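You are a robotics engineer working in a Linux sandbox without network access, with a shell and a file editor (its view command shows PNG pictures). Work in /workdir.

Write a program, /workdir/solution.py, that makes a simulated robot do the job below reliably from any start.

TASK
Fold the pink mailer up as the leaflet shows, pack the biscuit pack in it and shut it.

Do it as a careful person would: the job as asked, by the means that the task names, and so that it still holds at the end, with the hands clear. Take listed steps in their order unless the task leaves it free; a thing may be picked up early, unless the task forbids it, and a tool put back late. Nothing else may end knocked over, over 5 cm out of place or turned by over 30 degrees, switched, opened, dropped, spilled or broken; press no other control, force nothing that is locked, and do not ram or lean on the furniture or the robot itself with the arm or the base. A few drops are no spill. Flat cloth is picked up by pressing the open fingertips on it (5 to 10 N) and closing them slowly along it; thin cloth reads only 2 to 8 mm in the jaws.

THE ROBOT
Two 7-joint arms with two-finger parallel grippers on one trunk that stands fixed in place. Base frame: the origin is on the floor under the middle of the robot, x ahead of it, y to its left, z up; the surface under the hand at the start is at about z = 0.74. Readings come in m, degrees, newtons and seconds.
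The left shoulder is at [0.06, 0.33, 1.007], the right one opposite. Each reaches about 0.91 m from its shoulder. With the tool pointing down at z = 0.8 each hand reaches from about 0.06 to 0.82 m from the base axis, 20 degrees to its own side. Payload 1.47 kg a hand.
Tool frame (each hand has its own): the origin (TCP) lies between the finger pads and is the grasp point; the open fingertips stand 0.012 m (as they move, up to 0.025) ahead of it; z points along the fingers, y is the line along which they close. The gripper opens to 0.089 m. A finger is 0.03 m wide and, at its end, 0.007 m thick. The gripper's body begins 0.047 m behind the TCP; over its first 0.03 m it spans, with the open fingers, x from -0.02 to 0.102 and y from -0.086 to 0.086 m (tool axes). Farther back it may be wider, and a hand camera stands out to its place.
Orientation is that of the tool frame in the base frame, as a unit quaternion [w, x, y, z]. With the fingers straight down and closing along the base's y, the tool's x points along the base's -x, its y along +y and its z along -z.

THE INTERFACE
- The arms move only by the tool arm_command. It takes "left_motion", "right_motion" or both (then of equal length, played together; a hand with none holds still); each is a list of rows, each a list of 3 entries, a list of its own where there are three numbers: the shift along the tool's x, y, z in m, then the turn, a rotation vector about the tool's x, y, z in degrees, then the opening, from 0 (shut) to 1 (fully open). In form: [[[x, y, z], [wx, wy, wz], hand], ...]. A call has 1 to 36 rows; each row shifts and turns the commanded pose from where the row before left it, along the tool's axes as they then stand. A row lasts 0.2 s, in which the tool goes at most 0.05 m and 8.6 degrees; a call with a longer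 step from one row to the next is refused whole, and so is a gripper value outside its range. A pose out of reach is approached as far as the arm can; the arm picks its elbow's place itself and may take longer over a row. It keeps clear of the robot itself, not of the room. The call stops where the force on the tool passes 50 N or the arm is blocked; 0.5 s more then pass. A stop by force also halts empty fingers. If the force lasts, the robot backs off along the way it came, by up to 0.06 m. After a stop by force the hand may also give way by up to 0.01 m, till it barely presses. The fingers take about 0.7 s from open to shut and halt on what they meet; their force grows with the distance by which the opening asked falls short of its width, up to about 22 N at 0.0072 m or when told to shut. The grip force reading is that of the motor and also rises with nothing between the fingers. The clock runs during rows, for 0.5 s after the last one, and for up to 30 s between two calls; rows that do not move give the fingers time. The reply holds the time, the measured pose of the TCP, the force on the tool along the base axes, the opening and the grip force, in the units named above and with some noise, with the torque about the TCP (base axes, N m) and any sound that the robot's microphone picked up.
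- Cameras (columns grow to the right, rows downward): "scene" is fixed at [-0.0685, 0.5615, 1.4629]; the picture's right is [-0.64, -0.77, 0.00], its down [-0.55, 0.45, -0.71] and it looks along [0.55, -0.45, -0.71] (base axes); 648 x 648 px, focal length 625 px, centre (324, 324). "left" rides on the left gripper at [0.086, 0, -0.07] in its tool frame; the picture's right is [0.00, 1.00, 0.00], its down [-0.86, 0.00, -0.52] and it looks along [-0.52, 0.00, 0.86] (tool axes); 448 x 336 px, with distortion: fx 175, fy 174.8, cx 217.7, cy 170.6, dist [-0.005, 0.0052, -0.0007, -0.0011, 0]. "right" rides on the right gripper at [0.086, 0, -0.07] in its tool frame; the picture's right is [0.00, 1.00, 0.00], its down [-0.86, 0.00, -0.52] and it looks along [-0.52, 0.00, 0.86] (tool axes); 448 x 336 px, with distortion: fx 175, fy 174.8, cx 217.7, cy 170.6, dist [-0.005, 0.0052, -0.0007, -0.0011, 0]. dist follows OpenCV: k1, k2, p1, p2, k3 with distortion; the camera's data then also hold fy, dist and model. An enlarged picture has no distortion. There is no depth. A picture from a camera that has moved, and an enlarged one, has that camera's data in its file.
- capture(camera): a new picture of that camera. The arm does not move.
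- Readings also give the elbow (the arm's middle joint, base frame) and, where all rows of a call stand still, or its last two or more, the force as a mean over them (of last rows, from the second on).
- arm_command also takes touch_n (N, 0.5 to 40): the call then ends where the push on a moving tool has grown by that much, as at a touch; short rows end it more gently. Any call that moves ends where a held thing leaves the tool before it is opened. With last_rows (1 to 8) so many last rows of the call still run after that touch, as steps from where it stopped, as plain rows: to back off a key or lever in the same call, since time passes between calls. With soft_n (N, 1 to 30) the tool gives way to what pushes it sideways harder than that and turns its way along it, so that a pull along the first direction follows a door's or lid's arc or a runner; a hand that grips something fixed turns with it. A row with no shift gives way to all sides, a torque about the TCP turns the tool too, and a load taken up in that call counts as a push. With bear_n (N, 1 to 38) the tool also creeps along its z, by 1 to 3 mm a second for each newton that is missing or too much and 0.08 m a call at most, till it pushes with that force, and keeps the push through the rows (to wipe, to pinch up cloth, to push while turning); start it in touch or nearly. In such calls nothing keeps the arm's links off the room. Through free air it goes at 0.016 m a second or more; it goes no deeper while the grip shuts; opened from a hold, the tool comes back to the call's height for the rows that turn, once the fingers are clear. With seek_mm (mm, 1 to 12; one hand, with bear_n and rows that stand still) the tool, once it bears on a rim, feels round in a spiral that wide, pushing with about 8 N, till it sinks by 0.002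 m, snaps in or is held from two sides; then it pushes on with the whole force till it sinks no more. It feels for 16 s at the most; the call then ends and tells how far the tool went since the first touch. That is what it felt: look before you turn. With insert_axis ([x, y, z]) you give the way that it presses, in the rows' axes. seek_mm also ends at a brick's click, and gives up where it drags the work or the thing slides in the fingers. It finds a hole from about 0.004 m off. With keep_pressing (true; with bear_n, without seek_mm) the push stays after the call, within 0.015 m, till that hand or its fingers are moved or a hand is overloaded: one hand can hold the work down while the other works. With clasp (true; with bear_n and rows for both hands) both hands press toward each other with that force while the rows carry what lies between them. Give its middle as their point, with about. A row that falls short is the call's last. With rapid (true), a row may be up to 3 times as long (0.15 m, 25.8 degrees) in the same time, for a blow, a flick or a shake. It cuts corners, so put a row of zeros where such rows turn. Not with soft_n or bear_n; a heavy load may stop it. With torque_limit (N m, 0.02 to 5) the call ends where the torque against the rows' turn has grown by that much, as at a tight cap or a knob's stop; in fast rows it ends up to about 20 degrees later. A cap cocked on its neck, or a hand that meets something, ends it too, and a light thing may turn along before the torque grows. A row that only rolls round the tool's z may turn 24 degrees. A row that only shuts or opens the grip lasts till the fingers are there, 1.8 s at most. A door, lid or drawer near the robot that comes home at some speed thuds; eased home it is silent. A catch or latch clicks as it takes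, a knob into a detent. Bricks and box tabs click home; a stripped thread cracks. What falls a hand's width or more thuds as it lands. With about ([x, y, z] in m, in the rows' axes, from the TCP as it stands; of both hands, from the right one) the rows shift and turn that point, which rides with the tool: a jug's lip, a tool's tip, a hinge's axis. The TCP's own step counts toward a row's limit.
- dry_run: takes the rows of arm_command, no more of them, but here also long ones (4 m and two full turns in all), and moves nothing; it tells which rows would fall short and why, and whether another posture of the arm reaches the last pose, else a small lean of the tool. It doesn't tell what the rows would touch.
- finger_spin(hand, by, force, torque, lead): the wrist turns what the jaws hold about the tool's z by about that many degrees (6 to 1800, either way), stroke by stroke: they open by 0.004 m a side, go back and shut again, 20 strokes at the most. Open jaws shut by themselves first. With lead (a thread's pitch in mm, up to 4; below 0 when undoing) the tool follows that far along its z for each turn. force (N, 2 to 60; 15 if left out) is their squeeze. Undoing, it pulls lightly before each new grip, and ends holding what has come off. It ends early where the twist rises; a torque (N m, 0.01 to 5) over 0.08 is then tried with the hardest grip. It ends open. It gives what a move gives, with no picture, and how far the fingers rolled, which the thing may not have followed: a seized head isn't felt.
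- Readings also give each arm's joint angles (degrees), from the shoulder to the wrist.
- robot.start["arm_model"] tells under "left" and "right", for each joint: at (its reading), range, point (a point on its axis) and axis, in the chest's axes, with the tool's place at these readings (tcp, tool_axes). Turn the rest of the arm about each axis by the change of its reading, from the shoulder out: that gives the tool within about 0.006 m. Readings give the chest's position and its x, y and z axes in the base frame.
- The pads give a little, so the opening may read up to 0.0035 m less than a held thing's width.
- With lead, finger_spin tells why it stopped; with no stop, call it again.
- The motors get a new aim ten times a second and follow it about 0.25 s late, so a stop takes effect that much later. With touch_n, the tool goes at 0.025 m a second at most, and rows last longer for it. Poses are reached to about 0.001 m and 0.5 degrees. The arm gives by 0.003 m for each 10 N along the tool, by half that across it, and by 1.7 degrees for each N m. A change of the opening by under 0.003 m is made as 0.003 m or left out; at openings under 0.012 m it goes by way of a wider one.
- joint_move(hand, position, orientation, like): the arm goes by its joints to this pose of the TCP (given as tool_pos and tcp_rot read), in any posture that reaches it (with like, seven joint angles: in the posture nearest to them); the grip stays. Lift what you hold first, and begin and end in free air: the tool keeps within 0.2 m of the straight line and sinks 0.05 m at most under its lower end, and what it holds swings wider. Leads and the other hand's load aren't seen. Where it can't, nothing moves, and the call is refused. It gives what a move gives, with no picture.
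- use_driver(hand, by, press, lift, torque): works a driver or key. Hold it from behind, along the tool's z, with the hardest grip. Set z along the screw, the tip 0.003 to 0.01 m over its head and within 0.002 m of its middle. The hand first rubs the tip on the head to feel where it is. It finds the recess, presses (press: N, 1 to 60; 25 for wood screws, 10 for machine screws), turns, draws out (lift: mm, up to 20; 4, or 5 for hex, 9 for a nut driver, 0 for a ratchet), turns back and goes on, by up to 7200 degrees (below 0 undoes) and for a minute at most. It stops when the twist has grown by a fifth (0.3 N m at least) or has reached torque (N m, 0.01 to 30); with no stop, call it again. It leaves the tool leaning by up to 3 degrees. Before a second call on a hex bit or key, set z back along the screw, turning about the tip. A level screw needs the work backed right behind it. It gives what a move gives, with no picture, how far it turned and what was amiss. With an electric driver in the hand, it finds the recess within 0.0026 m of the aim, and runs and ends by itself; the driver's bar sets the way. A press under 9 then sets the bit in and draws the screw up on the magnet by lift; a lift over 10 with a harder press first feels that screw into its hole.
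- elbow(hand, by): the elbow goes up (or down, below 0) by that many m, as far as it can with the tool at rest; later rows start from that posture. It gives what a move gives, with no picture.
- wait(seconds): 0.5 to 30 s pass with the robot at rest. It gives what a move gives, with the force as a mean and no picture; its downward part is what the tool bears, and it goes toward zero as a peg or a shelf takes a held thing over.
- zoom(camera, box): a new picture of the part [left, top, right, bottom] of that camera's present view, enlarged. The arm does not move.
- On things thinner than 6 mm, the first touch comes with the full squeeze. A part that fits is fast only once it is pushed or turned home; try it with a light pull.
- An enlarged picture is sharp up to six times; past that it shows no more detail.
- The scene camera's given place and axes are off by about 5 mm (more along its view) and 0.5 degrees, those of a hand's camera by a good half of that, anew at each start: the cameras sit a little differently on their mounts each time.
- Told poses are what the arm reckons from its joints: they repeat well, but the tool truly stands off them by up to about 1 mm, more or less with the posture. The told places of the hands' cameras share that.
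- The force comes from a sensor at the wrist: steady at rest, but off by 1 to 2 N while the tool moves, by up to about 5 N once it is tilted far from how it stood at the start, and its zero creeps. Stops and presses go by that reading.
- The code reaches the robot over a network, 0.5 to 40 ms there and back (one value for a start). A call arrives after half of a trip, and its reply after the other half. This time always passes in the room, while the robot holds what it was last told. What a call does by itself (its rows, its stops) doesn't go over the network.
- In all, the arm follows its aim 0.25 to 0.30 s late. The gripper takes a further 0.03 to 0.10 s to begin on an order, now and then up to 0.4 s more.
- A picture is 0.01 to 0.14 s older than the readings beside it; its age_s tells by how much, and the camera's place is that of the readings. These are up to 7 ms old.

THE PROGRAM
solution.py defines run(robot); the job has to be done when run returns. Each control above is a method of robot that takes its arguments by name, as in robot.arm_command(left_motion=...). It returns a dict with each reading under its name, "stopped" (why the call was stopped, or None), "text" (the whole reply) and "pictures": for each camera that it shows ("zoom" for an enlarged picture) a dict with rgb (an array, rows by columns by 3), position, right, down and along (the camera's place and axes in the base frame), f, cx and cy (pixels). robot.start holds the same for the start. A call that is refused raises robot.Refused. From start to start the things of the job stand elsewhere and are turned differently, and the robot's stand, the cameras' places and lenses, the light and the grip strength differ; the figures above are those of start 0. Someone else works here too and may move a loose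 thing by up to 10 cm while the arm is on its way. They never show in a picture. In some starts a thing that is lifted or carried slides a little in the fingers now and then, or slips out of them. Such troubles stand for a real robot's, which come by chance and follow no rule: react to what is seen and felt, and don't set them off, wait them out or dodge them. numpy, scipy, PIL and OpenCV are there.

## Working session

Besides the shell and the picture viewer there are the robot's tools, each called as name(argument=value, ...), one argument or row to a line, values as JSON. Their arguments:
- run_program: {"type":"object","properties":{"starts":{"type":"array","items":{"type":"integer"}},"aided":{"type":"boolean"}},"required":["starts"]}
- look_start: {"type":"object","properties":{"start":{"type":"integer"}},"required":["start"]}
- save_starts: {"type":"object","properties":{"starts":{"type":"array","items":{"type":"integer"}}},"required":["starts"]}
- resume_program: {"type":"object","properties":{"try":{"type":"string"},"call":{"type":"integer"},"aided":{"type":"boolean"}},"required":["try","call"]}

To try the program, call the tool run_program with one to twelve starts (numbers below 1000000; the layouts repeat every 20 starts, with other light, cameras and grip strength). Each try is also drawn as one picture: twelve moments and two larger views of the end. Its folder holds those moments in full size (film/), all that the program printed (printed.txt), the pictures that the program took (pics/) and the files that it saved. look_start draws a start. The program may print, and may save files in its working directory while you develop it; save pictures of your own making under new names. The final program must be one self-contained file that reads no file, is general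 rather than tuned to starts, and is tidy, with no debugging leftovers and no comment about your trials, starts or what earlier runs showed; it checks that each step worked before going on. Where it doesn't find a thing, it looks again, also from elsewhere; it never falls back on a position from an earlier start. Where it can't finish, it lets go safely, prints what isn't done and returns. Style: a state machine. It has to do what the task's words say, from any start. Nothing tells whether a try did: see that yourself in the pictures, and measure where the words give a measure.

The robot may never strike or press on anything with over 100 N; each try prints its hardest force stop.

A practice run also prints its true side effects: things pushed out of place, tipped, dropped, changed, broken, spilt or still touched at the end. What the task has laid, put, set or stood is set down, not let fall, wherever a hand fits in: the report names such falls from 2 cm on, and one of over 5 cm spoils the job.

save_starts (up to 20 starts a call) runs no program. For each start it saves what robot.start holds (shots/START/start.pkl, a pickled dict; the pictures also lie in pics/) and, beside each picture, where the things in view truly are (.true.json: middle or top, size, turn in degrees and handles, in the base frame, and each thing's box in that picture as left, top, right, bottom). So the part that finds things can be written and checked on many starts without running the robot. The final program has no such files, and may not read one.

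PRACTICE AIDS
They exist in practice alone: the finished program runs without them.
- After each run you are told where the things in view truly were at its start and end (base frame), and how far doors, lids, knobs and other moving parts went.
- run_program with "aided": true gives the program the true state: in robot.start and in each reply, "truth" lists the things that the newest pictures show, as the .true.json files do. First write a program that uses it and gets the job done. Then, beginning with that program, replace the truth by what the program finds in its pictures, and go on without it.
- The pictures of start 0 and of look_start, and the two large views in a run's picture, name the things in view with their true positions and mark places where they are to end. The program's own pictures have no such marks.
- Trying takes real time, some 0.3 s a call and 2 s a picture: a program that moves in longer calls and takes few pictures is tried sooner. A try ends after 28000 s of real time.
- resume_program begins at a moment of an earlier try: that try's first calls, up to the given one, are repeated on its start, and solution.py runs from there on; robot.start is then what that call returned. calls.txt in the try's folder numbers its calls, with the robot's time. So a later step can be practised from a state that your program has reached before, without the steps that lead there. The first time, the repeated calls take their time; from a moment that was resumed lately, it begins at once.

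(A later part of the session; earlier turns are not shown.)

run_program(
  starts=[205,8,121],
  aided=true,
)

```text
start 205: the program ran to its end; ended at 95 s after 71 calls; force stops 0; side effects: mailer is still touched; picture: runs/085_start205/film.png
truly, at the start (base frame, m): pink mailer middle [0.34, 0.161, 0.741], turned -86.0 degrees; biscuit pack middle [0.497, -0.123, 0.75], turned 128.0 degrees; pink mailer inside top [0.344, 0.161, 0.743], turned -86.0 degrees; pink mailer left back ear middle [0.41, 0.278, 0.741], turned to 0.0 degrees (shut 90.0, open 0.0); pink mailer left outer wall middle [0.332, 0.281, 0.741], turned to -0.0 degrees (shut 90.0, open 0.0); pink mailer left wall top middle [0.33, 0.31, 0.741], turned to 0.0 degrees (shut 90.0, open 0.0); pink mailer back wall middle [0.419, 0.166, 0.741], turned to -0.0 degrees (shut 90.0, open 0.0); pink mailer left lid wing middle [0.49, 0.272, 0.741], turned to 0.0 degrees (shut 90.0, open 0.0); pink mailer left inner wall middle [0.328, 0.34, 0.741], turned to 0.0 degrees (shut 90.0, open 0.0); pink mailer left front ear middle [0.255, 0.268, 0.741], turned to -0.0 degrees (shut 90.0, open 0.0); pink mailer lid middle [0.496, 0.171, 0.741], turned to -0.0 degrees (shut 90.0, open 0.0); pink mailer right inner wall middle [0.351, -0.018, 0.741], turned to 0.0 degrees (shut 90.0, open 0.0); pink mailer front wall middle [0.261, 0.156, 0.741], turned to -0.0 degrees (shut 90.0, open 0.0); pink mailer right wall top middle [0.349, 0.011, 0.741], turned to 0.0 degrees (shut 90.0, open 0.0); pink mailer right outer wall middle [0.347, 0.041, 0.741], turned to -0.0 degrees (shut 90.0, open 0.0); pink mailer tuck flap middle [0.569, 0.176, 0.741], turned to -0.0 degrees (shut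 90.0, open 0.0)
truly, at the end (base frame, m): pink mailer middle [0.338, 0.161, 0.741], turned -86.0 degrees; biscuit pack middle [0.497, -0.123, 0.75], turned 128.0 degrees; pink mailer inside top [0.342, 0.161, 0.743], turned -86.0 degrees; pink mailer left outer wall middle [0.33, 0.281, 0.742], turned to 0.5 degrees (shut 90.0, open 0.0); pink mailer left back ear middle [0.407, 0.279, 0.75], turned to 0.0 degrees (shut 90.0, open 0.0); pink mailer left wall top middle [0.328, 0.311, 0.742], turned to -0.0 degrees (shut 90.0, open 0.0); pink mailer back wall middle [0.415, 0.166, 0.75], turned to 18.8 degrees (shut 90.0, open 0.0); pink mailer left inner wall middle [0.326, 0.34, 0.742], turned to -0.0 degrees (shut 90.0, open 0.0); pink mailer left front ear middle [0.254, 0.269, 0.75], turned to -0.0 degrees (shut 90.0, open 0.0); pink mailer left lid wing middle [0.483, 0.272, 0.775], turned to 0.0 degrees (shut 90.0, open 0.0); pink mailer front wall middle [0.261, 0.156, 0.75], turned to 19.0 degrees (shut 90.0, open 0.0); pink mailer lid middle [0.488, 0.171, 0.775], turned to 0.0 degrees (shut 90.0, open 0.0); pink mailer right front ear middle [0.269, 0.044, 0.75], turned to 0.0 degrees (shut 90.0, open 0.0); pink mailer right outer wall middle [0.346, 0.041, 0.742], turned to 0.7 degrees (shut 90.0, open 0.0); pink mailer right wall top middle [0.348, 0.012, 0.742], turned to -0.0 degrees (shut 90.0, open 0.0); pink mailer right back ear middle [0.421, 0.054, 0.75], turned to 0.5 degrees (shut 90.0, open 0.0)
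truly, parts that move: pink mailer left back ear turns from 90 (shut) to 0 (open) degrees: 0 at the start, 0 to 0.1 on the way, 0 at the end; pink mailer left outer wall turns from 90 (shut) to 0 (open) degrees: -0 at the start, -0 to 2.8 on the way, 0.5 at the end; pink mailer left wall top turns from 90 (shut) to 0 (open) degrees: 0 at the start, 0 to 0 on the way, -0 at the end; pink mailer back wall turns from 90 (shut) to 0 (open) degrees: -0 at the start, -0 to 51.3 on the way, 18.8 at the end; pink mailer left lid wing turns from 90 (shut) to 0 (open) degrees: 0 at the start, 0 to 0.1 on the way, 0 at the end; pink mailer left inner wall turns from 90 (shut) to 0 (open) degrees: 0 at the start, 0 to 0 on the way, -0 at the end; pink mailer left front ear turns from 90 (shut) to 0 (open) degrees: -0 at the start, -0 to -0 on the way, -0 at the end; pink mailer lid turns from 90 (shut) to 0 (open) degrees: -0 at the start, -0 to 0.2 on the way, 0 at the end

start 8: the program ran to its end; ended at 96 s after 68 calls; force stops 0; side effects: mailer is still touched; picture: runs/085_start8/film.png
truly, at the start (base frame, m): pink mailer middle [0.312, 0.044, 0.741], turned -94.0 degrees; biscuit pack middle [0.453, -0.262, 0.75], turned -165.0 degrees; pink mailer inside top [0.316, 0.044, 0.743], turned -94.0 degrees; pink mailer left lid wing middle [0.475, 0.135, 0.741], turned to 0.0 degrees (shut 90.0, open 0.0); pink mailer left back ear middle [0.397, 0.152, 0.741], turned to 0.0 degrees (shut 90.0, open 0.0); pink mailer lid middle [0.468, 0.034, 0.741], turned to -0.0 degrees (shut 90.0, open 0.0); pink mailer back wall middle [0.391, 0.039, 0.741], turned to -0.0 degrees (shut 90.0, open 0.0); pink mailer left outer wall middle [0.32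, 0.164, 0.741], turned to -0.0 degrees (shut 90.0, open 0.0); pink mailer left wall top middle [0.322, 0.194, 0.741], turned to 0.0 degrees (shut 90.0, open 0.0); pink mailer tuck flap middle [0.541, 0.029, 0.741], turned to -0.0 degrees (shut 90.0, open 0.0); pink mailer left inner wall middle [0.324, 0.223, 0.741], turned to 0.0 degrees (shut 90.0, open 0.0); pink mailer right inner wall middle [0.3, -0.134, 0.741], turned to 0.0 degrees (shut 90.0, open 0.0); pink mailer right back ear middle [0.382, -0.073, 0.741], turned to 0.0 degrees (shut 90.0, open 0.0); pink mailer right wall top middle [0.302, -0.105, 0.741], turned to 0.0 degrees (shut 90.0, open 0.0); pink mailer right lid wing middle [0.462, -0.067, 0.741], turned to 0.0 degrees (shut 90.0, open 0.0); pink mailer right outer wall middle [0.304, -0.075, 0.741], turned to -0.0 degrees (shut 90.0, open 0.0)
truly, at the end (base frame, m): pink mailer middle [0.312, 0.045, 0.741], turned -93.0 degrees; biscuit pack middle [0.453, -0.262, 0.75], turned -165.0 degrees; pink mailer inside top [0.316, 0.044, 0.743], turned -93.0 degrees; pink mailer left outer wall middle [0.318, 0.165, 0.742], turned to 0.4 degrees (shut 90.0, open 0.0); pink mailer left back ear middle [0.393, 0.154, 0.749], turned to 0.1 degrees (shut 90.0, open 0.0); pink mailer left wall top middle [0.319, 0.194, 0.742], turned to -0.0 degrees (shut 90.0, open 0.0); pink mailer back wall middle [0.389, 0.041, 0.75], turned to 18.4 degrees (shut 90.0, open 0.0); pink mailer left inner wall middle [0.32, 0.224, 0.742], turned to -0.0 degrees (shut 90.0, open 0.0); pink mailer left front ear middle [0.241, 0.161, 0.749], turned to -0.0 degrees (shut 90.0, open 0.0); pink mailer left lid wing middle [0.468, 0.138, 0.774], turned to 0.0 degrees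 (shut 90.0, open 0.0); pink mailer front wall middle [0.234, 0.048, 0.75], turned to 18.6 degrees (shut 90.0, open 0.0); pink mailer right front ear middle [0.23, -0.064, 0.75], turned to 0.0 degrees (shut 90.0, open 0.0); pink mailer lid middle [0.463, 0.037, 0.774], turned to -0.1 degrees (shut 90.0, open 0.0); pink mailer right outer wall middle [0.306, -0.075, 0.742], turned to 0.5 degrees (shut 90.0, open 0.0); pink mailer right wall top middle [0.304, -0.105, 0.742], turned to -0.0 degrees (shut 90.0, open 0.0); pink mailer right back ear middle [0.382, -0.072, 0.75], turned to 0.5 degrees (shut 90.0, open 0.0)
truly, parts that move: pink mailer left lid wing turns from 90 (shut) to 0 (open) degrees: 0 at the start, 0 to 0 on the way, 0 at the end; pink mailer left back ear turns from 90 (shut) to 0 (open) degrees: 0 at the start, 0 to 0.1 on the way, 0.1 at the end; pink mailer lid turns from 90 (shut) to 0 (open) degrees: -0 at the start, -0.1 to 0.2 on the way, -0.1 at the end; pink mailer back wall turns from 90 (shut) to 0 (open) degrees: -0 at the start, -0 to 50.7 on the way, 18.4 at the end; pink mailer left outer wall turns from 90 (shut) to 0 (open) degrees: -0 at the start, -0 to 2.5 on the way, 0.4 at the end; pink mailer left wall top turns from 90 (shut) to 0 (open) degrees: 0 at the start, 0 to 0 on the way, -0 at the end; pink mailer tuck flap turns from 90 (shut) to 0 (open) degrees: -0 at the start, -0 to -0 on the way, -0 at the end; pink mailer left inner wall turns from 90 (shut) to 0 (open) degrees: 0 at the start, 0 to 0 on the way, -0 at the end

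start 121: the program ran to its end; ended at 88 s after 66 calls; force stops 0; side effects: mailer is still touched; picture: runs/085_start121/film.png
truly, at the start (base frame, m): pink mailer middle [0.406, 0.167, 0.741], turned -64.0 degrees; biscuit pack middle [0.547, -0.172, 0.75], turned 123.0 degrees; pink mailer inside top [0.41, 0.169, 0.743], turned -64.0 degrees; pink mailer right inner wall middle [0.486, 0.007, 0.741], turned to 0.0 degrees (shut 90.0, open 0.0); pink mailer right wall top middle [0.473, 0.033, 0.741], turned to 0.0 degrees (shut 90.0, open 0.0); pink mailer right outer wall middle [0.459, 0.06, 0.741], turned to -0.0 degrees (shut 90.0, open 0.0); pink mailer right front ear middle [0.386, 0.032, 0.741], turned to -0.0 degrees (shut 90.0, open 0.0); pink mailer right back ear middle [0.526, 0.101, 0.741], turned to 0.0 degrees (shut 90.0, open 0.0); pink mailer left outer wall middle [0.353, 0.275, 0.741], turned to -0.0 degrees (shut 90.0, open 0.0); pink mailer left back ear middle [0.426, 0.303, 0.741], turned to 0.0 degrees (shut 90.0, open 0.0); pink mailer left wall top middle [0.34, 0.302, 0.741], turned to 0.0 degrees (shut 90.0, open 0.0); pink mailer left inner wall middle [0.327, 0.328, 0.741], turned to 0.0 degrees (shut 90.0, open 0.0); pink mailer back wall middle [0.477, 0.202, 0.741], turned to -0.0 degrees (shut 90.0, open 0.0); pink mailer left front ear middle [0.287, 0.234, 0.741], turned to -0.0 degrees (shut 90.0, open 0.0); pink mailer front wall middle [0.336, 0.132, 0.741], turned to 0.0 degrees (shut 90.0, open 0.0); pink mailer left lid wing middle [0.502, 0.328, 0.741], turned to 0.0 degrees (shut 90.0, open 0.0)
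truly, at the end (base frame, m): pink mailer middle [0.404, 0.167, 0.741], turned -64.0 degrees; biscuit pack middle [0.547, -0.172, 0.75], turned 123.0 degrees; pink mailer inside top [0.408, 0.169, 0.743], turned -64.0 degrees; pink mailer left outer wall middle [0.351, 0.275, 0.742], turned to 0.5 degrees (shut 90.0, open 0.0); pink mailer left back ear middle [0.423, 0.302, 0.75], turned to 0.1 degrees (shut 90.0, open 0.0); pink mailer left wall top middle [0.338, 0.302, 0.742], turned to -0.0 degrees (shut 90.0, open 0.0); pink mailer back wall middle [0.474, 0.202, 0.75], turned to 18.8 degrees (shut 90.0, open 0.0); pink mailer left inner wall middle [0.325, 0.328, 0.742], turned to -0.0 degrees (shut 90.0, open 0.0); pink mailer left front ear middle [0.286, 0.235, 0.749], turned to -0.0 degrees (shut 90.0, open 0.0); pink mailer left lid wing middle [0.496, 0.325, 0.775], turned to 0.1 degrees (shut 90.0, open 0.0); pink mailer front wall middle [0.335, 0.133, 0.749], turned to 17.7 degrees (shut 90.0, open 0.0); pink mailer right front ear middle [0.386, 0.032, 0.749], turned to 0.0 degrees (shut 90.0, open 0.0); pink mailer lid middle [0.54, 0.234, 0.775], turned to 0.0 degrees (shut 90.0, open 0.0); pink mailer right outer wall middle [0.458, 0.06, 0.742], turned to 0.6 degrees (shut 90.0, open 0.0); pink mailer right wall top middle [0.471, 0.033, 0.742], turned to -0.0 degrees (shut 90.0, open 0.0); pink mailer right back ear middle [0.523, 0.1, 0.75], turned to 0.6 degrees (shut 90.0, open 0.0)
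truly, parts that move: pink mailer right inner wall turns from 90 (shut) to 0 (open) degrees: 0 at the start, 0 to 0 on the way, -0 at the end; pink mailer right wall top turns from 90 (shut) to 0 (open) degrees: 0 at the start, 0 to 0 on the way, -0 at the end; pink mailer right outer wall turns from 90 (shut) to 0 (open) degrees: -0 at the start, -0 to 4.6 on the way, 0.6 at the end; pink mailer right front ear turns from 90 (shut) to 0 (open) degrees: -0 at the start, -0 to -0 on the way, 0 at the end; pink mailer right back ear turns from 90 (shut) to 0 (open) degrees: 0 at the start, -0.3 to 0.6 on the way, 0.6 at the end; pink mailer left outer wall turns from 90 (shut) to 0 (open) degrees: -0 at the start, -0 to 2.7 on the way, 0.5 at the end; pink mailer left back ear turns from 90 (shut) to 0 (open) degrees: 0 at the start, 0 to 0.1 on the way, 0.1 at the end; pink mailer left wall top turns from 90 (shut) to 0 (open) degrees: 0 at the start, 0 to 0 on the way, -0 at the end
```

```bash
cd /workdir; for s in 205 8 121; do echo "--- $s"; grep -v "look\|search\|calib" runs/085_start$s/log.txt | cut -c1-150; done; ./F; awk 'length>120' solution.py | wc -l; rm -rf src_086; cp -r src src_086; cp solution.py final_086.py
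```

```text
--- 205
== survey call 3 t=0
== crease_back call 20 t=29
   33 [-93.3 -66.1  5.6] give [0.1 -0. -0.4] [3.1 -0.2 25.4] [0. 0.1 0. ] true [-1.2 0.9] level None
   35 [-93.5 -66.3  3.3] give [-0.1 -0.2 0.8] [3.1 -0. 25.3] [-0.2 -0.2 1.2] true [-1.2 0.9] level None
   37 [-93.8 -66.3  3. ] give [-0.2 -0.2 1.5] [3.1 -0. 25.5] [-0.2 -1.2 4. ] true [-1.2 0.9] level None
   39 [-110.8 -66.4  0.6] give [-0.4 -0.3 0. ] [3.2 0.1 25.5] [0.  0.2 -0.1] true [-1.2 0.9] level -0.297229645413654
   41 [-103.9 -65.5  -0.2] give [-4.7 0.5 0.8] [3.2 -0.1 25.1] [-7.7 -0.1 3.6] true [-1.2 0.9] level -0.297229645413654
   43 [-103.9 -65.5  -0.3] give [-5.6 0.5 0.8] [3.3 -0.3 25. ] [-8.2 -0.3 3.9] true [-1.2 0.9] level -0.297229645413654
== crease_front call 54 t=73
   58 [-110.3 -66.5  0.4] give [0.1 -0.5 -0.2] [5.3 -0.8 25.1] [-0.1 0.1 -0.1] true [-0.7 1.4] level -0.297229645413654
   60 [-103.6 -65.4  -0.6] give [-7.2 0.6 0.5] [5.5 -0.9 24.7] [-10.7 -1.5  5.2] true [-0.7 1.4] level -0.297229645413654
   62 [-103.5 -65.5  -0.6] give [-8.7 0.6 0.5] [5.5 -0.9 24.6] [-12.7 -2.8  4.6] true [-0.7 1.4] level -0.297229645413654
== fold_front call 71 t=95
end t=95 338 161 4 t0 B=19 F=19
--- 8
== survey call 3 t=0
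== crease_back call 20 t=31
   32 [-93.8 -66.  5.8] give [-0.4 0. -0.2] [2.6 0.2 24.3] [-0.2 0.2 0.2] true [-0.1 0.7] level None
   34 [-93.6 -65.5  3.7] give [-0.1 0.4 1.2] [2.9 0.1 24. ] [-0.7 -1.  2.7] true [-0.1 0.7] level None
   36 [-93.8 -65.5  3.4] give [-0.3 0.5 1.9] [3.  0.1 24. ] [-0.8 -2.  5.1] true [-0.1 0.7] level None
   38 [-110.8 -65.5  1.4] give [-0.3 0.5 0.4] [2.7 0.1 24.2] [-0.4 0.3 0.5] true [-0.1 0.7] level 0.10277035458643696
   40 [-106.4 -65.6  0.2] give [-6.6 0.3 0.9] [3.3 -0.1 23.7] [-12.9 -1.7  6.2] true [-0.1 0.7] level 0.10277035458643696
== crease_front call 53 t=75
   57 [-111.1 -66.2  1.5] give [-0.6 -0.2 0.5] [4.4 0.3 26.5] [-0.1 0.3 -0.1] true [0.5 0.1] level 0.10277035458643696
   59 [-105.9 -65.1  -0.1] give [-9.  0.8 0.7] [5.  0.2 25.6] [-17.4  1.3  5. ] true [0.5 0.1] level 0.10277035458643696
== fold_front call 68 t=96
end t=96 312 45 -3 t0 B=18 F=19
--- 121
== survey call 3 t=0
== crease_back call 20 t=27
   33 [-93.4 -66.5  6.3] give [-0.5 -0.4 0.3] [2.  1.2 26.9] [-0.6 0.2 0.4] true [-0.7 -0.7] level None
   35 [-93.7 -66.2  4.3] give [-0.4 -0.1 1.8] [2. 1. 27.] [-0.5 -0.6 3.4] true [-0.7 -0.7] level None
   37 [-93.5 -66.1  4.1] give [-0.2 -0.1 2.6] [2.1 1.2 27. ] [-1.6 -1.6 6.8] true [-0.7 -0.7] level None
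   39 [-110.4 -66.2  1.6] give [-0.4 -0.1 -0.1] [1.9 1.3 27.1] [-0.  0.1 0.6] true [-0.7 -0.7] level 0.8027703545864824
   41 [-104.7 -65.2  0.7] give [-5.2 0.8 0.7] [2.2 1. 26.3] [-11.1 -0.6  6.7] true [-0.7 -0.7] level 0.8027703545864824
== crease_front call 51 t=67
   55 [-110.2 -66.2  2. ] give [-0.2 -0.2 0.3] [3.2 -1.1 25.8] [-0.4 -0.1 0.6] true [-0.4 -0.5] level 0.8027703545864824
   57 [-104.3 -65.3  0.6] give [-7.6 0.8 0.6] [3.8 -0.7 25.4] [-13.  -2.6  6.6] true [-0.4 -0.5] level 0.8027703545864824
== fold_front call 66 t=88
end t=88 404 167 26 t0 B=19 F=18
0
```

run_program(
  starts=[206,207,208,209,210,211,212],
)

```text
start 206: the program ran to its end; ended at 648 s after 300 calls; force stops 0; side effects: none; picture: runs/086_start206/film.png
truly, at the start (base frame, m): pink mailer middle [0.301, 0.161, 0.741], turned -91.0 degrees; biscuit pack middle [0.439, -0.167, 0.75], turned 147.0 degrees; pink mailer inside top [0.305, 0.161, 0.743], turned -91.0 degrees; pink mailer left back ear middle [0.381, 0.272, 0.741], turned to 0.0 degrees (shut 90.0, open 0.0); pink mailer left lid wing middle [0.46, 0.259, 0.741], turned to 0.0 degrees (shut 90.0, open 0.0); pink mailer left outer wall middle [0.303, 0.281, 0.741], turned to -0.0 degrees (shut 90.0, open 0.0); pink mailer left wall top middle [0.304, 0.311, 0.741], turned to 0.0 degrees (shut 90.0, open 0.0); pink mailer back wall middle [0.38, 0.159, 0.741], turned to -0.0 degrees (shut 90.0, open 0.0); pink mailer left inner wall middle [0.305, 0.34, 0.741], turned to 0.0 degrees (shut 90.0, open 0.0); pink mailer lid middle [0.457, 0.158, 0.741], turned to -0.0 degrees (shut 90.0, open 0.0); pink mailer left front ear middle [0.226, 0.275, 0.741], turned to -0.0 degrees (shut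 90.0, open 0.0); pink mailer right inner wall middle [0.297, -0.018, 0.741], turned to 0.0 degrees (shut 90.0, open 0.0); pink mailer right back ear middle [0.376, 0.047, 0.741], turned to 0.0 degrees (shut 90.0, open 0.0); pink mailer right wall top middle [0.297, 0.011, 0.741], turned to 0.0 degrees (shut 90.0, open 0.0); pink mailer tuck flap middle [0.531, 0.156, 0.741], turned to -0.0 degrees (shut 90.0, open 0.0); pink mailer right outer wall middle [0.298, 0.041, 0.741], turned to -0.0 degrees (shut 90.0, open 0.0)
truly, at the end (base frame, m): pink mailer middle [0.385, 0.205, 0.741], turned -115.0 degrees; biscuit pack middle [0.382, 0.208, 0.753], turned 64.0 degrees; pink mailer inside top [0.389, 0.204, 0.743], turned -115.0 degrees; pink mailer left wall top middle [0.423, 0.287, 0.795], turned to 81.1 degrees (shut 90.0, open 0.0); pink mailer left front ear middle [0.395, 0.3, 0.767], turned to 89.4 degrees (shut 90.0, open 0.0); pink mailer left outer wall middle [0.424, 0.29, 0.768], turned to 89.5 degrees (shut 90.0, open 0.0); pink mailer left inner wall middle [0.421, 0.284, 0.77], turned to 98.1 degrees (shut 90.0, open 0.0); pink mailer left lid wing middle [0.419, 0.279, 0.773], turned to 92.9 degrees (shut 90.0, open 0.0); pink mailer left back ear middle [0.449, 0.275, 0.766], turned to 89.5 degrees (shut 90.0, open 0.0); pink mailer lid middle [0.385, 0.205, 0.792], turned to 91.5 degrees (shut 90.0, open 0.0); pink mailer front wall middle [0.337, 0.227, 0.768], turned to 89.3 degrees (shut 90.0, open 0.0); pink mailer tuck flap middle [0.34, 0.226, 0.767], turned to 88.0 degrees (shut 90.0, open 0.0); pink mailer right wall top middle [0.347, 0.123, 0.795], turned to 81.0 degrees (shut 90.0, open 0.0); pink mailer right back ear middle [0.374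, 0.111, 0.766], turned to 89.5 degrees (shut 90.0, open 0.0); pink mailer back wall middle [0.432, 0.184, 0.768], turned to 91.1 degrees (shut 90.0, open 0.0); pink mailer right outer wall middle [0.346, 0.12, 0.768], turned to 89.5 degrees (shut 90.0, open 0.0)
truly, parts that move: pink mailer left back ear turns from 90 (shut) to 0 (open) degrees: 0 at the start, -45.6 to 161.9 on the way, 89.5 at the end; pink mailer left lid wing turns from 90 (shut) to 0 (open) degrees: 0 at the start, 0 to 160.1 on the way, 92.9 at the end; pink mailer left outer wall turns from 90 (shut) to 0 (open) degrees: -0 at the start, -0 to 90.5 on the way, 89.5 at the end; pink mailer left wall top turns from 90 (shut) to 0 (open) degrees: 0 at the start, 0 to 99.2 on the way, 81.1 at the end; pink mailer back wall turns from 90 (shut) to 0 (open) degrees: -0 at the start, -0 to 152.7 on the way, 91.1 at the end; pink mailer left inner wall turns from 90 (shut) to 0 (open) degrees: 0 at the start, 0 to 109.5 on the way, 98.1 at the end; pink mailer lid turns from 90 (shut) to 0 (open) degrees: -0 at the start, -49.5 to 91.5 on the way, 91.5 at the end; pink mailer left front ear turns from 90 (shut) to 0 (open) degrees: -0 at the start, -27.9 to 160.5 on the way, 89.4 at the end
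The mailer is folded, packed and shut.

start 207: the program ran to its end; ended at 695 s after 324 calls; force stops 0; side effects: none; picture: runs/086_start207/film.png
truly, at the start (base frame, m): pink mailer middle [0.351, 0.074, 0.741], turned -82.0 degrees; biscuit pack middle [0.504, -0.271, 0.75], turned -143.0 degrees; pink mailer inside top [0.355, 0.075, 0.743], turned -82.0 degrees; pink mailer right inner wall middle [0.377, -0.103, 0.741], turned to 0.0 degrees (shut 90.0, open 0.0); pink mailer right wall top middle [0.372, -0.074, 0.741], turned to 0.0 degrees (shut 90.0, open 0.0); pink mailer right outer wall middle [0.368, -0.045, 0.741], turned to -0.0 degrees (shut 90.0, open 0.0); pink mailer left back ear middle [0.411, 0.197, 0.741], turned to 0.0 degrees (shut 90.0, open 0.0); pink mailer right back ear middle [0.444, -0.026, 0.741], turned to 0.0 degrees (shut 90.0, open 0.0); pink mailer left lid wing middle [0.492, 0.197, 0.741], turned to 0.0 degrees (shut 90.0, open 0.0); pink mailer left outer wall middle [0.333, 0.193, 0.741], turned to -0.0 degrees (shut 90.0, open 0.0); pink mailer back wall middle [0.429, 0.085, 0.741], turned to -0.0 degrees (shut 90.0, open 0.0); pink mailer left wall top middle [0.329, 0.222, 0.741], turned to 0.0 degrees (shut 90.0, open 0.0); pink mailer lid middle [0.506, 0.097, 0.741], turned to -0.0 degrees (shut 90.0, open 0.0); pink mailer left inner wall middle [0.325, 0.251, 0.741], turned to 0.0 degrees (shut 90.0, open 0.0); pink mailer right front ear middle [0.29, -0.049, 0.741], turned to -0.0 degrees (shut 90.0, open 0.0); pink mailer right lid wing middle [0.521, -0.003, 0.741], turned to 0.0 degrees (shut 90.0, open 0.0)
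truly, at the end (base frame, m): pink mailer middle [0.4, 0.207, 0.741], turned -121.0 degrees; biscuit pack middle [0.397, 0.211, 0.753], turned -120.0 degrees; pink mailer inside top [0.403, 0.205, 0.743], turned -121.0 degrees; pink mailer left wall top middle [0.447, 0.284, 0.795], turned to 80.9 degrees (shut 90.0, open 0.0); pink mailer left front ear middle [0.421, 0.3, 0.767], turned to 89.5 degrees (shut 90.0, open 0.0); pink mailer left outer wall middle [0.448, 0.287, 0.768], turned to 89.5 degrees (shut 90.0, open 0.0); pink mailer left inner wall middle [0.445, 0.281, 0.77], turned to 98.3 degrees (shut 90.0, open 0.0); pink mailer left lid wing middle [0.442, 0.276, 0.773], turned to 93.4 degrees (shut 90.0, open 0.0); pink mailer left back ear middle [0.472, 0.269, 0.766], turned to 89.5 degrees (shut 90.0, open 0.0); pink mailer front wall middle [0.355, 0.234, 0.768], turned to 89.3 degrees (shut 90.0, open 0.0); pink mailer tuck flap middle [0.357, 0.233, 0.767], turned to 88.0 degrees (shut 90.0, open 0.0); pink mailer lid middle [0.4, 0.207, 0.792], turned to 91.5 degrees (shut 90.0, open 0.0); pink mailer right wall top middle [0.353, 0.13, 0.795], turned to 80.9 degrees (shut 90.0, open 0.0); pink mailer right back ear middle [0.378, 0.115, 0.766], turned to 89.5 degrees (shut 90.0, open 0.0); pink mailer back wall middle [0.444, 0.18, 0.768], turned to 91.1 degrees (shut 90.0, open 0.0); pink mailer right outer wall middle [0.351, 0.127, 0.768], turned to 89.5 degrees (shut 90.0, open 0.0)
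truly, parts that move: pink mailer right inner wall turns from 90 (shut) to 0 (open) degrees: 0 at the start, 0 to 109.4 on the way, 98.3 at the end; pink mailer right wall top turns from 90 (shut) to 0 (open) degrees: 0 at the start, 0 to 98.7 on the way, 80.9 at the end; pink mailer right outer wall turns from 90 (shut) to 0 (open) degrees: -0 at the start, -0.2 to 90.6 on the way, 89.5 at the end; pink mailer left back ear turns from 90 (shut) to 0 (open) degrees: 0 at the start, -46.8 to 163.2 on the way, 89.5 at the end; pink mailer right back ear turns from 90 (shut) to 0 (open) degrees: 0 at the start, -46.8 to 164.7 on the way, 89.5 at the end; pink mailer left lid wing turns from 90 (shut) to 0 (open) degrees: 0 at the start, 0 to 161.2 on the way, 93.4 at the end; pink mailer left outer wall turns from 90 (shut) to 0 (open) degrees: -0 at the start, -0 to 90.6 on the way, 89.5 at the end; pink mailer back wall turns from 90 (shut) to 0 (open) degrees: -0 at the start, -0 to 153 on the way, 91.1 at the end
Setback in "pack": the pack is no longer where it was
The mailer is folded, packed and shut.

start 208: the program ran to its end; ended at 637 s after 303 calls; force stops 0; side effects: none; picture: runs/086_start208/film.png
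truly, at the start (base frame, m): pink mailer middle [0.312, 0.044, 0.741], turned -94.0 degrees; biscuit pack middle [0.453, -0.262, 0.75], turned -165.0 degrees; pink mailer inside top [0.316, 0.044, 0.743], turned -94.0 degrees; pink mailer left lid wing middle [0.475, 0.135, 0.741], turned to 0.0 degrees (shut 90.0, open 0.0); pink mailer lid middle [0.468, 0.034, 0.741], turned to -0.0 degrees (shut 90.0, open 0.0); pink mailer left back ear middle [0.397, 0.152, 0.741], turned to 0.0 degrees (shut 90.0, open 0.0); pink mailer back wall middle [0.391, 0.039, 0.741], turned to -0.0 degrees (shut 90.0, open 0.0); pink mailer right back ear middle [0.382, -0.073, 0.741], turned to 0.0 degrees (shut 90.0, open 0.0); pink mailer tuck flap middle [0.541, 0.029, 0.741], turned to -0.0 degrees (shut 90.0, open 0.0); pink mailer right lid wing middle [0.462, -0.067, 0.741], turned to 0.0 degrees (shut 90.0, open 0.0); pink mailer right inner wall middle [0.3, -0.134, 0.741], turned to 0.0 degrees (shut 90.0, open 0.0); pink mailer right wall top middle [0.302, -0.105, 0.741], turned to 0.0 degrees (shut 90.0, open 0.0); pink mailer left outer wall middle [0.32, 0.164, 0.741], turned to -0.0 degrees (shut 90.0, open 0.0); pink mailer right outer wall middle [0.304, -0.075, 0.741], turned to -0.0 degrees (shut 90.0, open 0.0); pink mailer left wall top middle [0.322, 0.194, 0.741], turned to 0.0 degrees (shut 90.0, open 0.0); pink mailer left inner wall middle [0.324, 0.223, 0.741], turned to 0.0 degrees (shut 90.0, open 0.0)
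truly, at the end (base frame, m): pink mailer middle [0.387, 0.207, 0.741], turned -114.0 degrees; biscuit pack middle [0.383, 0.207, 0.753], turned -114.0 degrees; pink mailer inside top [0.391, 0.205, 0.743], turned -114.0 degrees; pink mailer left wall top middle [0.424, 0.289, 0.795], turned to 80.9 degrees (shut 90.0, open 0.0); pink mailer left front ear middle [0.397, 0.301, 0.767], turned to 89.4 degrees (shut 90.0, open 0.0); pink mailer left outer wall middle [0.426, 0.292, 0.768], turned to 89.5 degrees (shut 90.0, open 0.0); pink mailer left inner wall middle [0.423, 0.286, 0.77], turned to 98.2 degrees (shut 90.0, open 0.0); pink mailer left lid wing middle [0.42, 0.28, 0.773], turned to 95.2 degrees (shut 90.0, open 0.0); pink mailer left back ear middle [0.451, 0.277, 0.766], turned to 89.5 degrees (shut 90.0, open 0.0); pink mailer lid middle [0.387, 0.207, 0.792], turned to 91.2 degrees (shut 90.0, open 0.0); pink mailer front wall middle [0.339, 0.229, 0.768], turned to 89.1 degrees (shut 90.0, open 0.0); pink mailer tuck flap middle [0.342, 0.227, 0.767], turned to 88.3 degrees (shut 90.0, open 0.0); pink mailer right wall top middle [0.35, 0.125, 0.795], turned to 80.6 degrees (shut 90.0, open 0.0); pink mailer right back ear middle [0.377, 0.113, 0.766], turned to 89.5 degrees (shut 90.0, open 0.0); pink mailer back wall middle [0.434, 0.185, 0.768], turned to 91.4 degrees (shut 90.0, open 0.0); pink mailer right outer wall middle [0.349, 0.122, 0.768], turned to 89.5 degrees (shut 90.0, open 0.0)
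truly, parts that move: pink mailer left lid wing turns from 90 (shut) to 0 (open) degrees: 0 at the start, 0 to 164 on the way, 95.2 at the end; pink mailer lid turns from 90 (shut) to 0 (open) degrees: -0 at the start, -50.1 to 91.2 on the way, 91.2 at the end; pink mailer left back ear turns from 90 (shut) to 0 (open) degrees: 0 at the start, -30.3 to 159.6 on the way, 89.5 at the end; pink mailer back wall turns from 90 (shut) to 0 (open) degrees: -0 at the start, -0 to 148.8 on the way, 91.4 at the end; pink mailer right back ear turns from 90 (shut) to 0 (open) degrees: 0 at the start, -30.3 to 163 on the way, 89.5 at the end; pink mailer tuck flap turns from 90 (shut) to 0 (open) degrees: -0 at the start, -0 to 98.8 on the way, 88.3 at the end; pink mailer right lid wing turns from 90 (shut) to 0 (open) degrees: 0 at the start, 0 to 165.9 on the way, 96.3 at the end; pink mailer right inner wall turns from 90 (shut) to 0 (open) degrees: 0 at the start, 0 to 109.5 on the way, 98.5 at the end
The mailer is folded, packed and shut.

start 209: the program ran to its end; ended at 834 s after 422 calls; force stops 0; side effects: none; picture: runs/086_start209/film.png
truly, at the start (base frame, m): pink mailer middle [0.309, 0.113, 0.741], turned -87.0 degrees; biscuit pack middle [0.44, -0.208, 0.75], turned -22.0 degrees; pink mailer inside top [0.313, 0.114, 0.743], turned -87.0 degrees; pink mailer right lid wing middle [0.472, 0.021, 0.741], turned to 0.0 degrees (shut 90.0, open 0.0); pink mailer right back ear middle [0.393, 0.005, 0.741], turned to 0.0 degrees (shut 90.0, open 0.0); pink mailer right inner wall middle [0.319, -0.065, 0.741], turned to 0.0 degrees (shut 90.0, open 0.0); pink mailer right wall top middle [0.317, -0.036, 0.741], turned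 to 0.0 degrees (shut 90.0, open 0.0); pink mailer right outer wall middle [0.316, -0.006, 0.741], turned to -0.0 degrees (shut 90.0, open 0.0); pink mailer left back ear middle [0.381, 0.23, 0.741], turned to 0.0 degrees (shut 90.0, open 0.0); pink mailer left lid wing middle [0.461, 0.223, 0.741], turned to 0.0 degrees (shut 90.0, open 0.0); mailer leaflet middle [0.753, 0.014, 0.873], turned -89.0 degrees; pink mailer left outer wall middle [0.303, 0.233, 0.741], turned to -0.0 degrees (shut 90.0, open 0.0); pink mailer left wall top middle [0.302, 0.263, 0.741], turned to 0.0 degrees (shut 90.0, open 0.0); pink mailer left inner wall middle [0.3, 0.292, 0.741], turned to 0.0 degrees (shut 90.0, open 0.0); pink mailer back wall middle [0.388, 0.118, 0.741], turned to -0.0 degrees (shut 90.0, open 0.0); pink mailer lid middle [0.466, 0.122, 0.741], turned to -0.0 degrees (shut 90.0, open 0.0)
truly, at the end (base frame, m): pink mailer middle [0.387, 0.206, 0.741], turned -115.0 degrees; biscuit pack middle [0.385, 0.209, 0.753], turned -116.0 degrees; pink mailer inside top [0.391, 0.204, 0.743], turned -115.0 degrees; pink mailer left wall top middle [0.426, 0.288, 0.795], turned to 81.0 degrees (shut 90.0, open 0.0); pink mailer left front ear middle [0.399, 0.3, 0.767], turned to 89.4 degrees (shut 90.0, open 0.0); pink mailer left outer wall middle [0.427, 0.291, 0.768], turned to 89.5 degrees (shut 90.0, open 0.0); pink mailer left inner wall middle [0.424, 0.284, 0.77], turned to 98.1 degrees (shut 90.0, open 0.0); pink mailer left lid wing middle [0.422, 0.279, 0.773], turned to 94.5 degrees (shut 90.0, open 0.0); pink mailer left back ear middle [0.452, 0.275, 0.766], turned to 89.5 degrees (shut 90.0, open 0.0); pink mailer lid middle [0.388, 0.206, 0.792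], turned to 91.2 degrees (shut 90.0, open 0.0); pink mailer front wall middle [0.339, 0.229, 0.768], turned to 89.0 degrees (shut 90.0, open 0.0); pink mailer tuck flap middle [0.342, 0.228, 0.767], turned to 88.3 degrees (shut 90.0, open 0.0); pink mailer right wall top middle [0.349, 0.125, 0.795], turned to 80.6 degrees (shut 90.0, open 0.0); pink mailer right back ear middle [0.375, 0.112, 0.766], turned to 89.5 degrees (shut 90.0, open 0.0); pink mailer back wall middle [0.434, 0.184, 0.768], turned to 91.4 degrees (shut 90.0, open 0.0); pink mailer right outer wall middle [0.347, 0.122, 0.768], turned to 89.5 degrees (shut 90.0, open 0.0)
truly, parts that move: pink mailer right lid wing turns from 90 (shut) to 0 (open) degrees: 0 at the start, 0 to 162.2 on the way, 94.2 at the end; pink mailer right back ear turns from 90 (shut) to 0 (open) degrees: 0 at the start, -40.6 to 163.1 on the way, 89.5 at the end; pink mailer right inner wall turns from 90 (shut) to 0 (open) degrees: 0 at the start, 0 to 109.3 on the way, 98.5 at the end; pink mailer right wall top turns from 90 (shut) to 0 (open) degrees: 0 at the start, 0 to 98 on the way, 80.6 at the end; pink mailer right outer wall turns from 90 (shut) to 0 (open) degrees: -0 at the start, -0.2 to 90.6 on the way, 89.5 at the end; pink mailer left back ear turns from 90 (shut) to 0 (open) degrees: 0 at the start, -40.6 to 161.7 on the way, 89.5 at the end; pink mailer left lid wing turns from 90 (shut) to 0 (open) degrees: 0 at the start, 0 to 163.2 on the way, 94.5 at the end; pink mailer left outer wall turns from 90 (shut) to 0 (open) degrees: -0 at the start, -0 to 90.5 on the way, 89.5 at the end
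Setback in "crease back": the finger finds no hold on the front edge
The mailer is folded, packed and shut.

start 210: the program ran to its end; ended at 643 s after 300 calls; force stops 0; side effects: none; picture: runs/086_start210/film.png
truly, at the start (base frame, m): pink mailer middle [0.344, 0.099, 0.741], turned -87.0 degrees; biscuit pack middle [0.537, -0.14, 0.75], turned -128.0 degrees; pink mailer inside top [0.348, 0.099, 0.743], turned -87.0 degrees; pink mailer left back ear middle [0.417, 0.215, 0.741], turned to 0.0 degrees (shut 90.0, open 0.0); pink mailer right back ear middle [0.427, -0.01, 0.741], turned to 0.0 degrees (shut 90.0, open 0.0); pink mailer right inner wall middle [0.352, -0.08, 0.741], turned to 0.0 degrees (shut 90.0, open 0.0); pink mailer left outer wall middle [0.339, 0.218, 0.741], turned to -0.0 degrees (shut 90.0, open 0.0); pink mailer right wall top middle [0.351, -0.051, 0.741], turned to 0.0 degrees (shut 90.0, open 0.0); pink mailer right lid wing middle [0.506, 0.005, 0.741], turned to 0.0 degrees (shut 90.0, open 0.0); pink mailer left wall top middle [0.337, 0.248, 0.741], turned to 0.0 degrees (shut 90.0, open 0.0); pink mailer left lid wing middle [0.497, 0.207, 0.741], turned to 0.0 degrees (shut 90.0, open 0.0); pink mailer left inner wall middle [0.336, 0.278, 0.741], turned to 0.0 degrees (shut 90.0, open 0.0); pink mailer right outer wall middle [0.35, -0.021, 0.741], turned to -0.0 degrees (shut 90.0, open 0.0); pink mailer back wall middle [0.423, 0.102, 0.741], turned to -0.0 degrees (shut 90.0, open 0.0); pink mailer lid middle [0.5, 0.106, 0.741], turned to -0.0 degrees (shut 90.0, open 0.0); pink mailer left front ear middle [0.261, 0.208, 0.741], turned to -0.0 degrees (shut 90.0, open 0.0)
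truly, at the end (base frame, m): pink mailer middle [0.394, 0.204, 0.741], turned -114.0 degrees; biscuit pack middle [0.392, 0.205, 0.753], turned -116.0 degrees; pink mailer inside top [0.398, 0.202, 0.743], turned -114.0 degrees; pink mailer left wall top middle [0.432, 0.286, 0.795], turned to 80.9 degrees (shut 90.0, open 0.0); pink mailer left front ear middle [0.404, 0.299, 0.767], turned to 89.4 degrees (shut 90.0, open 0.0); pink mailer left outer wall middle [0.433, 0.289, 0.768], turned to 89.5 degrees (shut 90.0, open 0.0); pink mailer left inner wall middle [0.43, 0.283, 0.77], turned to 98.2 degrees (shut 90.0, open 0.0); pink mailer left lid wing middle [0.428, 0.278, 0.773], turned to 92.9 degrees (shut 90.0, open 0.0); pink mailer left back ear middle [0.458, 0.274, 0.766], turned to 89.5 degrees (shut 90.0, open 0.0); pink mailer lid middle [0.395, 0.204, 0.792], turned to 91.2 degrees (shut 90.0, open 0.0); pink mailer front wall middle [0.346, 0.226, 0.768], turned to 89.0 degrees (shut 90.0, open 0.0); pink mailer tuck flap middle [0.349, 0.225, 0.767], turned to 88.4 degrees (shut 90.0, open 0.0); pink mailer right wall top middle [0.357, 0.122, 0.795], turned to 81.2 degrees (shut 90.0, open 0.0); pink mailer right back ear middle [0.383, 0.11, 0.766], turned to 89.5 degrees (shut 90.0, open 0.0); pink mailer back wall middle [0.441, 0.183, 0.768], turned to 91.4 degrees (shut 90.0, open 0.0); pink mailer right outer wall middle [0.356, 0.119, 0.768], turned to 89.5 degrees (shut 90.0, open 0.0)
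truly, parts that move: pink mailer left back ear turns from 90 (shut) to 0 (open) degrees: 0 at the start, -37.9 to 163 on the way, 89.5 at the end; pink mailer right back ear turns from 90 (shut) to 0 (open) degrees: 0 at the start, -37.9 to 165.7 on the way, 89.5 at the end; pink mailer right inner wall turns from 90 (shut) to 0 (open) degrees: 0 at the start, 0 to 109.5 on the way, 98 at the end; pink mailer left outer wall turns from 90 (shut) to 0 (open) degrees: -0 at the start, -0 to 90.5 on the way, 89.5 at the end; pink mailer right wall top turns from 90 (shut) to 0 (open) degrees: 0 at the start, 0 to 97.6 on the way, 81.2 at the end; pink mailer right lid wing turns from 90 (shut) to 0 (open) degrees: 0 at the start, 0 to 161.9 on the way, 94.1 at the end; pink mailer left wall top turns from 90 (shut) to 0 (open) degrees: 0 at the start, 0 to 99.2 on the way, 80.9 at the end; pink mailer left lid wing turns from 90 (shut) to 0 (open) degrees: 0 at the start, 0 to 160.3 on the way, 92.9 at the end
The mailer is folded, packed and shut.

start 211: the program ran to its end; ended at 642 s after 301 calls; force stops 0; side effects: none; picture: runs/086_start211/film.png
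truly, at the start (base frame, m): pink mailer middle [0.359, 0.109, 0.741], turned -83.0 degrees; biscuit pack middle [0.499, -0.14, 0.75], turned -78.0 degrees; pink mailer inside top [0.363, 0.109, 0.743], turned -83.0 degrees; pink mailer right inner wall middle [0.382, -0.069, 0.741], turned to 0.0 degrees (shut 90.0, open 0.0); pink mailer right wall top middle [0.378, -0.04, 0.741], turned to 0.0 degrees (shut 90.0, open 0.0); pink mailer right back ear middle [0.45, 0.007, 0.741], turned to 0.0 degrees (shut 90.0, open 0.0); pink mailer right outer wall middle [0.374, -0.01, 0.741], turned to -0.0 degrees (shut 90.0, open 0.0); pink mailer right lid wing middle [0.528, 0.029, 0.741], turned to 0.0 degrees (shut 90.0, open 0.0); pink mailer left back ear middle [0.421, 0.231, 0.741], turned to 0.0 degrees (shut 90.0, open 0.0); pink mailer right front ear middle [0.296, -0.013, 0.741], turned to -0.0 degrees (shut 90.0, open 0.0); pink mailer left inner wall middle [0.336, 0.286, 0.741], turned to 0.0 degrees (shut 90.0, open 0.0); pink mailer left lid wing middle [0.502, 0.229, 0.741], turned to 0.0 degrees (shut 90.0, open 0.0); pink mailer left wall top middle [0.34, 0.257, 0.741], turned to 0.0 degrees (shut 90.0, open 0.0); pink mailer left outer wall middle [0.343, 0.228, 0.741], turned to -0.0 degrees (shut 90.0, open 0.0); pink mailer back wall middle [0.437, 0.119, 0.741], turned to -0.0 degrees (shut 90.0, open 0.0); pink mailer lid middle [0.514, 0.129, 0.741], turned to -0.0 degrees (shut 90.0, open 0.0)
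truly, at the end (base frame, m): pink mailer middle [0.408, 0.206, 0.741], turned -114.0 degrees; biscuit pack middle [0.404, 0.207, 0.753], turned -113.0 degrees; pink mailer inside top [0.412, 0.204, 0.743], turned -114.0 degrees; pink mailer left wall top middle [0.445, 0.288, 0.795], turned to 81.4 degrees (shut 90.0, open 0.0); pink mailer left front ear middle [0.417, 0.3, 0.767], turned to 89.4 degrees (shut 90.0, open 0.0); pink mailer left outer wall middle [0.446, 0.291, 0.768], turned to 89.5 degrees (shut 90.0, open 0.0); pink mailer left inner wall middle [0.443, 0.285, 0.77], turned to 97.7 degrees (shut 90.0, open 0.0); pink mailer left lid wing middle [0.441, 0.279, 0.773], turned to 94.0 degrees (shut 90.0, open 0.0); pink mailer left back ear middle [0.471, 0.276, 0.766], turned to 89.5 degrees (shut 90.0, open 0.0); pink mailer lid middle [0.409, 0.205, 0.792], turned to 91.2 degrees (shut 90.0, open 0.0); pink mailer front wall middle [0.36, 0.227, 0.768], turned to 89.1 degrees (shut 90.0, open 0.0); pink mailer tuck flap middle [0.363, 0.226, 0.767], turned to 88.3 degrees (shut 90.0, open 0.0); pink mailer right wall top middle [0.372, 0.123, 0.795], turned to 80.8 degrees (shut 90.0, open 0.0); pink mailer right back ear middle [0.398, 0.111, 0.766], turned to 89.5 degrees (shut 90.0, open 0.0); pink mailer right outer wall middle [0.37, 0.12, 0.768], turned to 89.5 degrees (shut 90.0, open 0.0); pink mailer back wall middle [0.456, 0.185, 0.768], turned to 91.4 degrees (shut 90.0, open 0.0)
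truly, parts that move: pink mailer right inner wall turns from 90 (shut) to 0 (open) degrees: 0 at the start, 0 to 110.5 on the way, 98.3 at the end; pink mailer right wall top turns from 90 (shut) to 0 (open) degrees: 0 at the start, 0 to 97.6 on the way, 80.8 at the end; pink mailer right back ear turns from 90 (shut) to 0 (open) degrees: 0 at the start, -36 to 163.3 on the way, 89.5 at the end; pink mailer right outer wall turns from 90 (shut) to 0 (open) degrees: -0 at the start, -0.2 to 90.6 on the way, 89.5 at the end; pink mailer right lid wing turns from 90 (shut) to 0 (open) degrees: 0 at the start, 0 to 162 on the way, 94.1 at the end; pink mailer left back ear turns from 90 (shut) to 0 (open) degrees: 0 at the start, -36 to 163.3 on the way, 89.5 at the end; pink mailer right front ear turns from 90 (shut) to 0 (open) degrees: -0 at the start, -23.6 to 163.3 on the way, 89.5 at the end; pink mailer left inner wall turns from 90 (shut) to 0 (open) degrees: 0 at the start, 0 to 107.1 on the way, 97.7 at the end
The mailer is folded, packed and shut.

start 212: the program ran to its end; ended at 634 s after 297 calls; force stops 0; side effects: none; picture: runs/086_start212/film.png
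truly, at the start (base frame, m): pink mailer middle [0.32, 0.181, 0.741], turned -101.0 degrees; biscuit pack middle [0.486, -0.204, 0.75], turned -151.0 degrees; pink mailer inside top [0.324, 0.18, 0.743], turned -101.0 degrees; pink mailer right lid wing middle [0.454, 0.05, 0.741], turned to 0.0 degrees (shut 90.0, open 0.0); pink mailer right back ear middle [0.374, 0.055, 0.741], turned to 0.0 degrees (shut 90.0, open 0.0); mailer leaflet middle [0.715, 0.08, 0.873], turned -90.0 degrees; pink mailer right inner wall middle [0.285, 0.005, 0.741], turned to 0.0 degrees (shut 90.0, open 0.0); pink mailer right wall top middle [0.291, 0.034, 0.741], turned to 0.0 degrees (shut 90.0, open 0.0); pink mailer tuck flap middle [0.546, 0.135, 0.741], turned to -0.0 degrees (shut 90.0, open 0.0); pink mailer right outer wall middle [0.296, 0.063, 0.741], turned to -0.0 degrees (shut 90.0, open 0.0); pink mailer lid middle [0.474, 0.15, 0.741], turned to -0.0 degrees (shut 90.0, open 0.0); tea towel middle [0.62, -0.377, 0.761], its own corners [[0.642, -0.292, 0.741], [0.565, -0.399, 0.741], [0.573, -0.462, 0.755], [0.71, -0.321, 0.741]], 23% lying open; pink mailer back wall middle [0.398, 0.165, 0.741], turned to -0.0 degrees (shut 90.0, open 0.0); pink mailer left inner wall middle [0.356, 0.356, 0.741], turned to 0.0 degrees (shut 90.0, open 0.0); pink mailer left back ear middle [0.419, 0.276, 0.741], turned to 0.0 degrees (shut 90.0, open 0.0); pink mailer left wall top middle [0.35, 0.327, 0.741], turned to 0.0 degrees (shut 90.0, open 0.0)
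truly, at the end (base frame, m): pink mailer middle [0.384, 0.205, 0.741], turned -115.0 degrees; pink mailer inside top [0.388, 0.203, 0.743], turned -115.0 degrees; pink mailer left wall top middle [0.423, 0.287, 0.795], turned to 81.1 degrees (shut 90.0, open 0.0); pink mailer left front ear middle [0.395, 0.299, 0.767], turned to 89.4 degrees (shut 90.0, open 0.0); pink mailer left outer wall middle [0.424, 0.29, 0.768], turned to 89.5 degrees (shut 90.0, open 0.0); pink mailer left lid wing middle [0.418, 0.279, 0.776], turned to 93.4 degrees (shut 90.0, open 0.0); pink mailer left inner wall middle [0.421, 0.283, 0.77], turned to 98.0 degrees (shut 90.0, open 0.0); pink mailer left back ear middle [0.449, 0.274, 0.766], turned to 89.5 degrees (shut 90.0, open 0.0); pink mailer lid middle [0.385, 0.205, 0.796], turned to 87.4 degrees (shut 90.0, open 0.0); pink mailer tuck flap middle [0.339, 0.226, 0.774], turned to 92.1 degrees (shut 90.0, open 0.0); pink mailer front wall middle [0.336, 0.227, 0.768], turned to 89.0 degrees (shut 90.0, open 0.0); pink mailer right wall top middle [0.346, 0.123, 0.795], turned to 80.8 degrees (shut 90.0, open 0.0); pink mailer right back ear middle [0.373, 0.111, 0.766], turned to 89.5 degrees (shut 90.0, open 0.0); pink mailer back wall middle [0.431, 0.183, 0.768], turned to 91.4 degrees (shut 90.0, open 0.0); pink mailer right outer wall middle [0.345, 0.12, 0.768], turned to 89.5 degrees (shut 90.0, open 0.0); pink mailer right lid wing middle [0.349, 0.132, 0.776], turned to 93.6 degrees (shut 90.0, open 0.0)
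truly, parts that move: pink mailer right lid wing turns from 90 (shut) to 0 (open) degrees: 0 at the start, 0 to 161.8 on the way, 93.6 at the end; pink mailer right back ear turns from 90 (shut) to 0 (open) degrees: 0 at the start, -42.4 to 164.4 on the way, 89.5 at the end; pink mailer right inner wall turns from 90 (shut) to 0 (open) degrees: 0 at the start, 0 to 109.1 on the way, 98.3 at the end; pink mailer right wall top turns from 90 (shut) to 0 (open) degrees: 0 at the start, 0 to 98.4 on the way, 80.8 at the end; pink mailer tuck flap turns from 90 (shut) to 0 (open) degrees: -0 at the start, -0 to 98.1 on the way, 92.1 at the end; pink mailer right outer wall turns from 90 (shut) to 0 (open) degrees: -0 at the start, -0.1 to 90.4 on the way, 89.5 at the end; pink mailer lid turns from 90 (shut) to 0 (open) degrees: -0 at the start, -48.7 to 87.4 on the way, 87.4 at the end; pink mailer back wall turns from 90 (shut) to 0 (open) degrees: -0 at the start, -0 to 152 on the way, 91.4 at the end
The mailer is folded, packed and shut.
```

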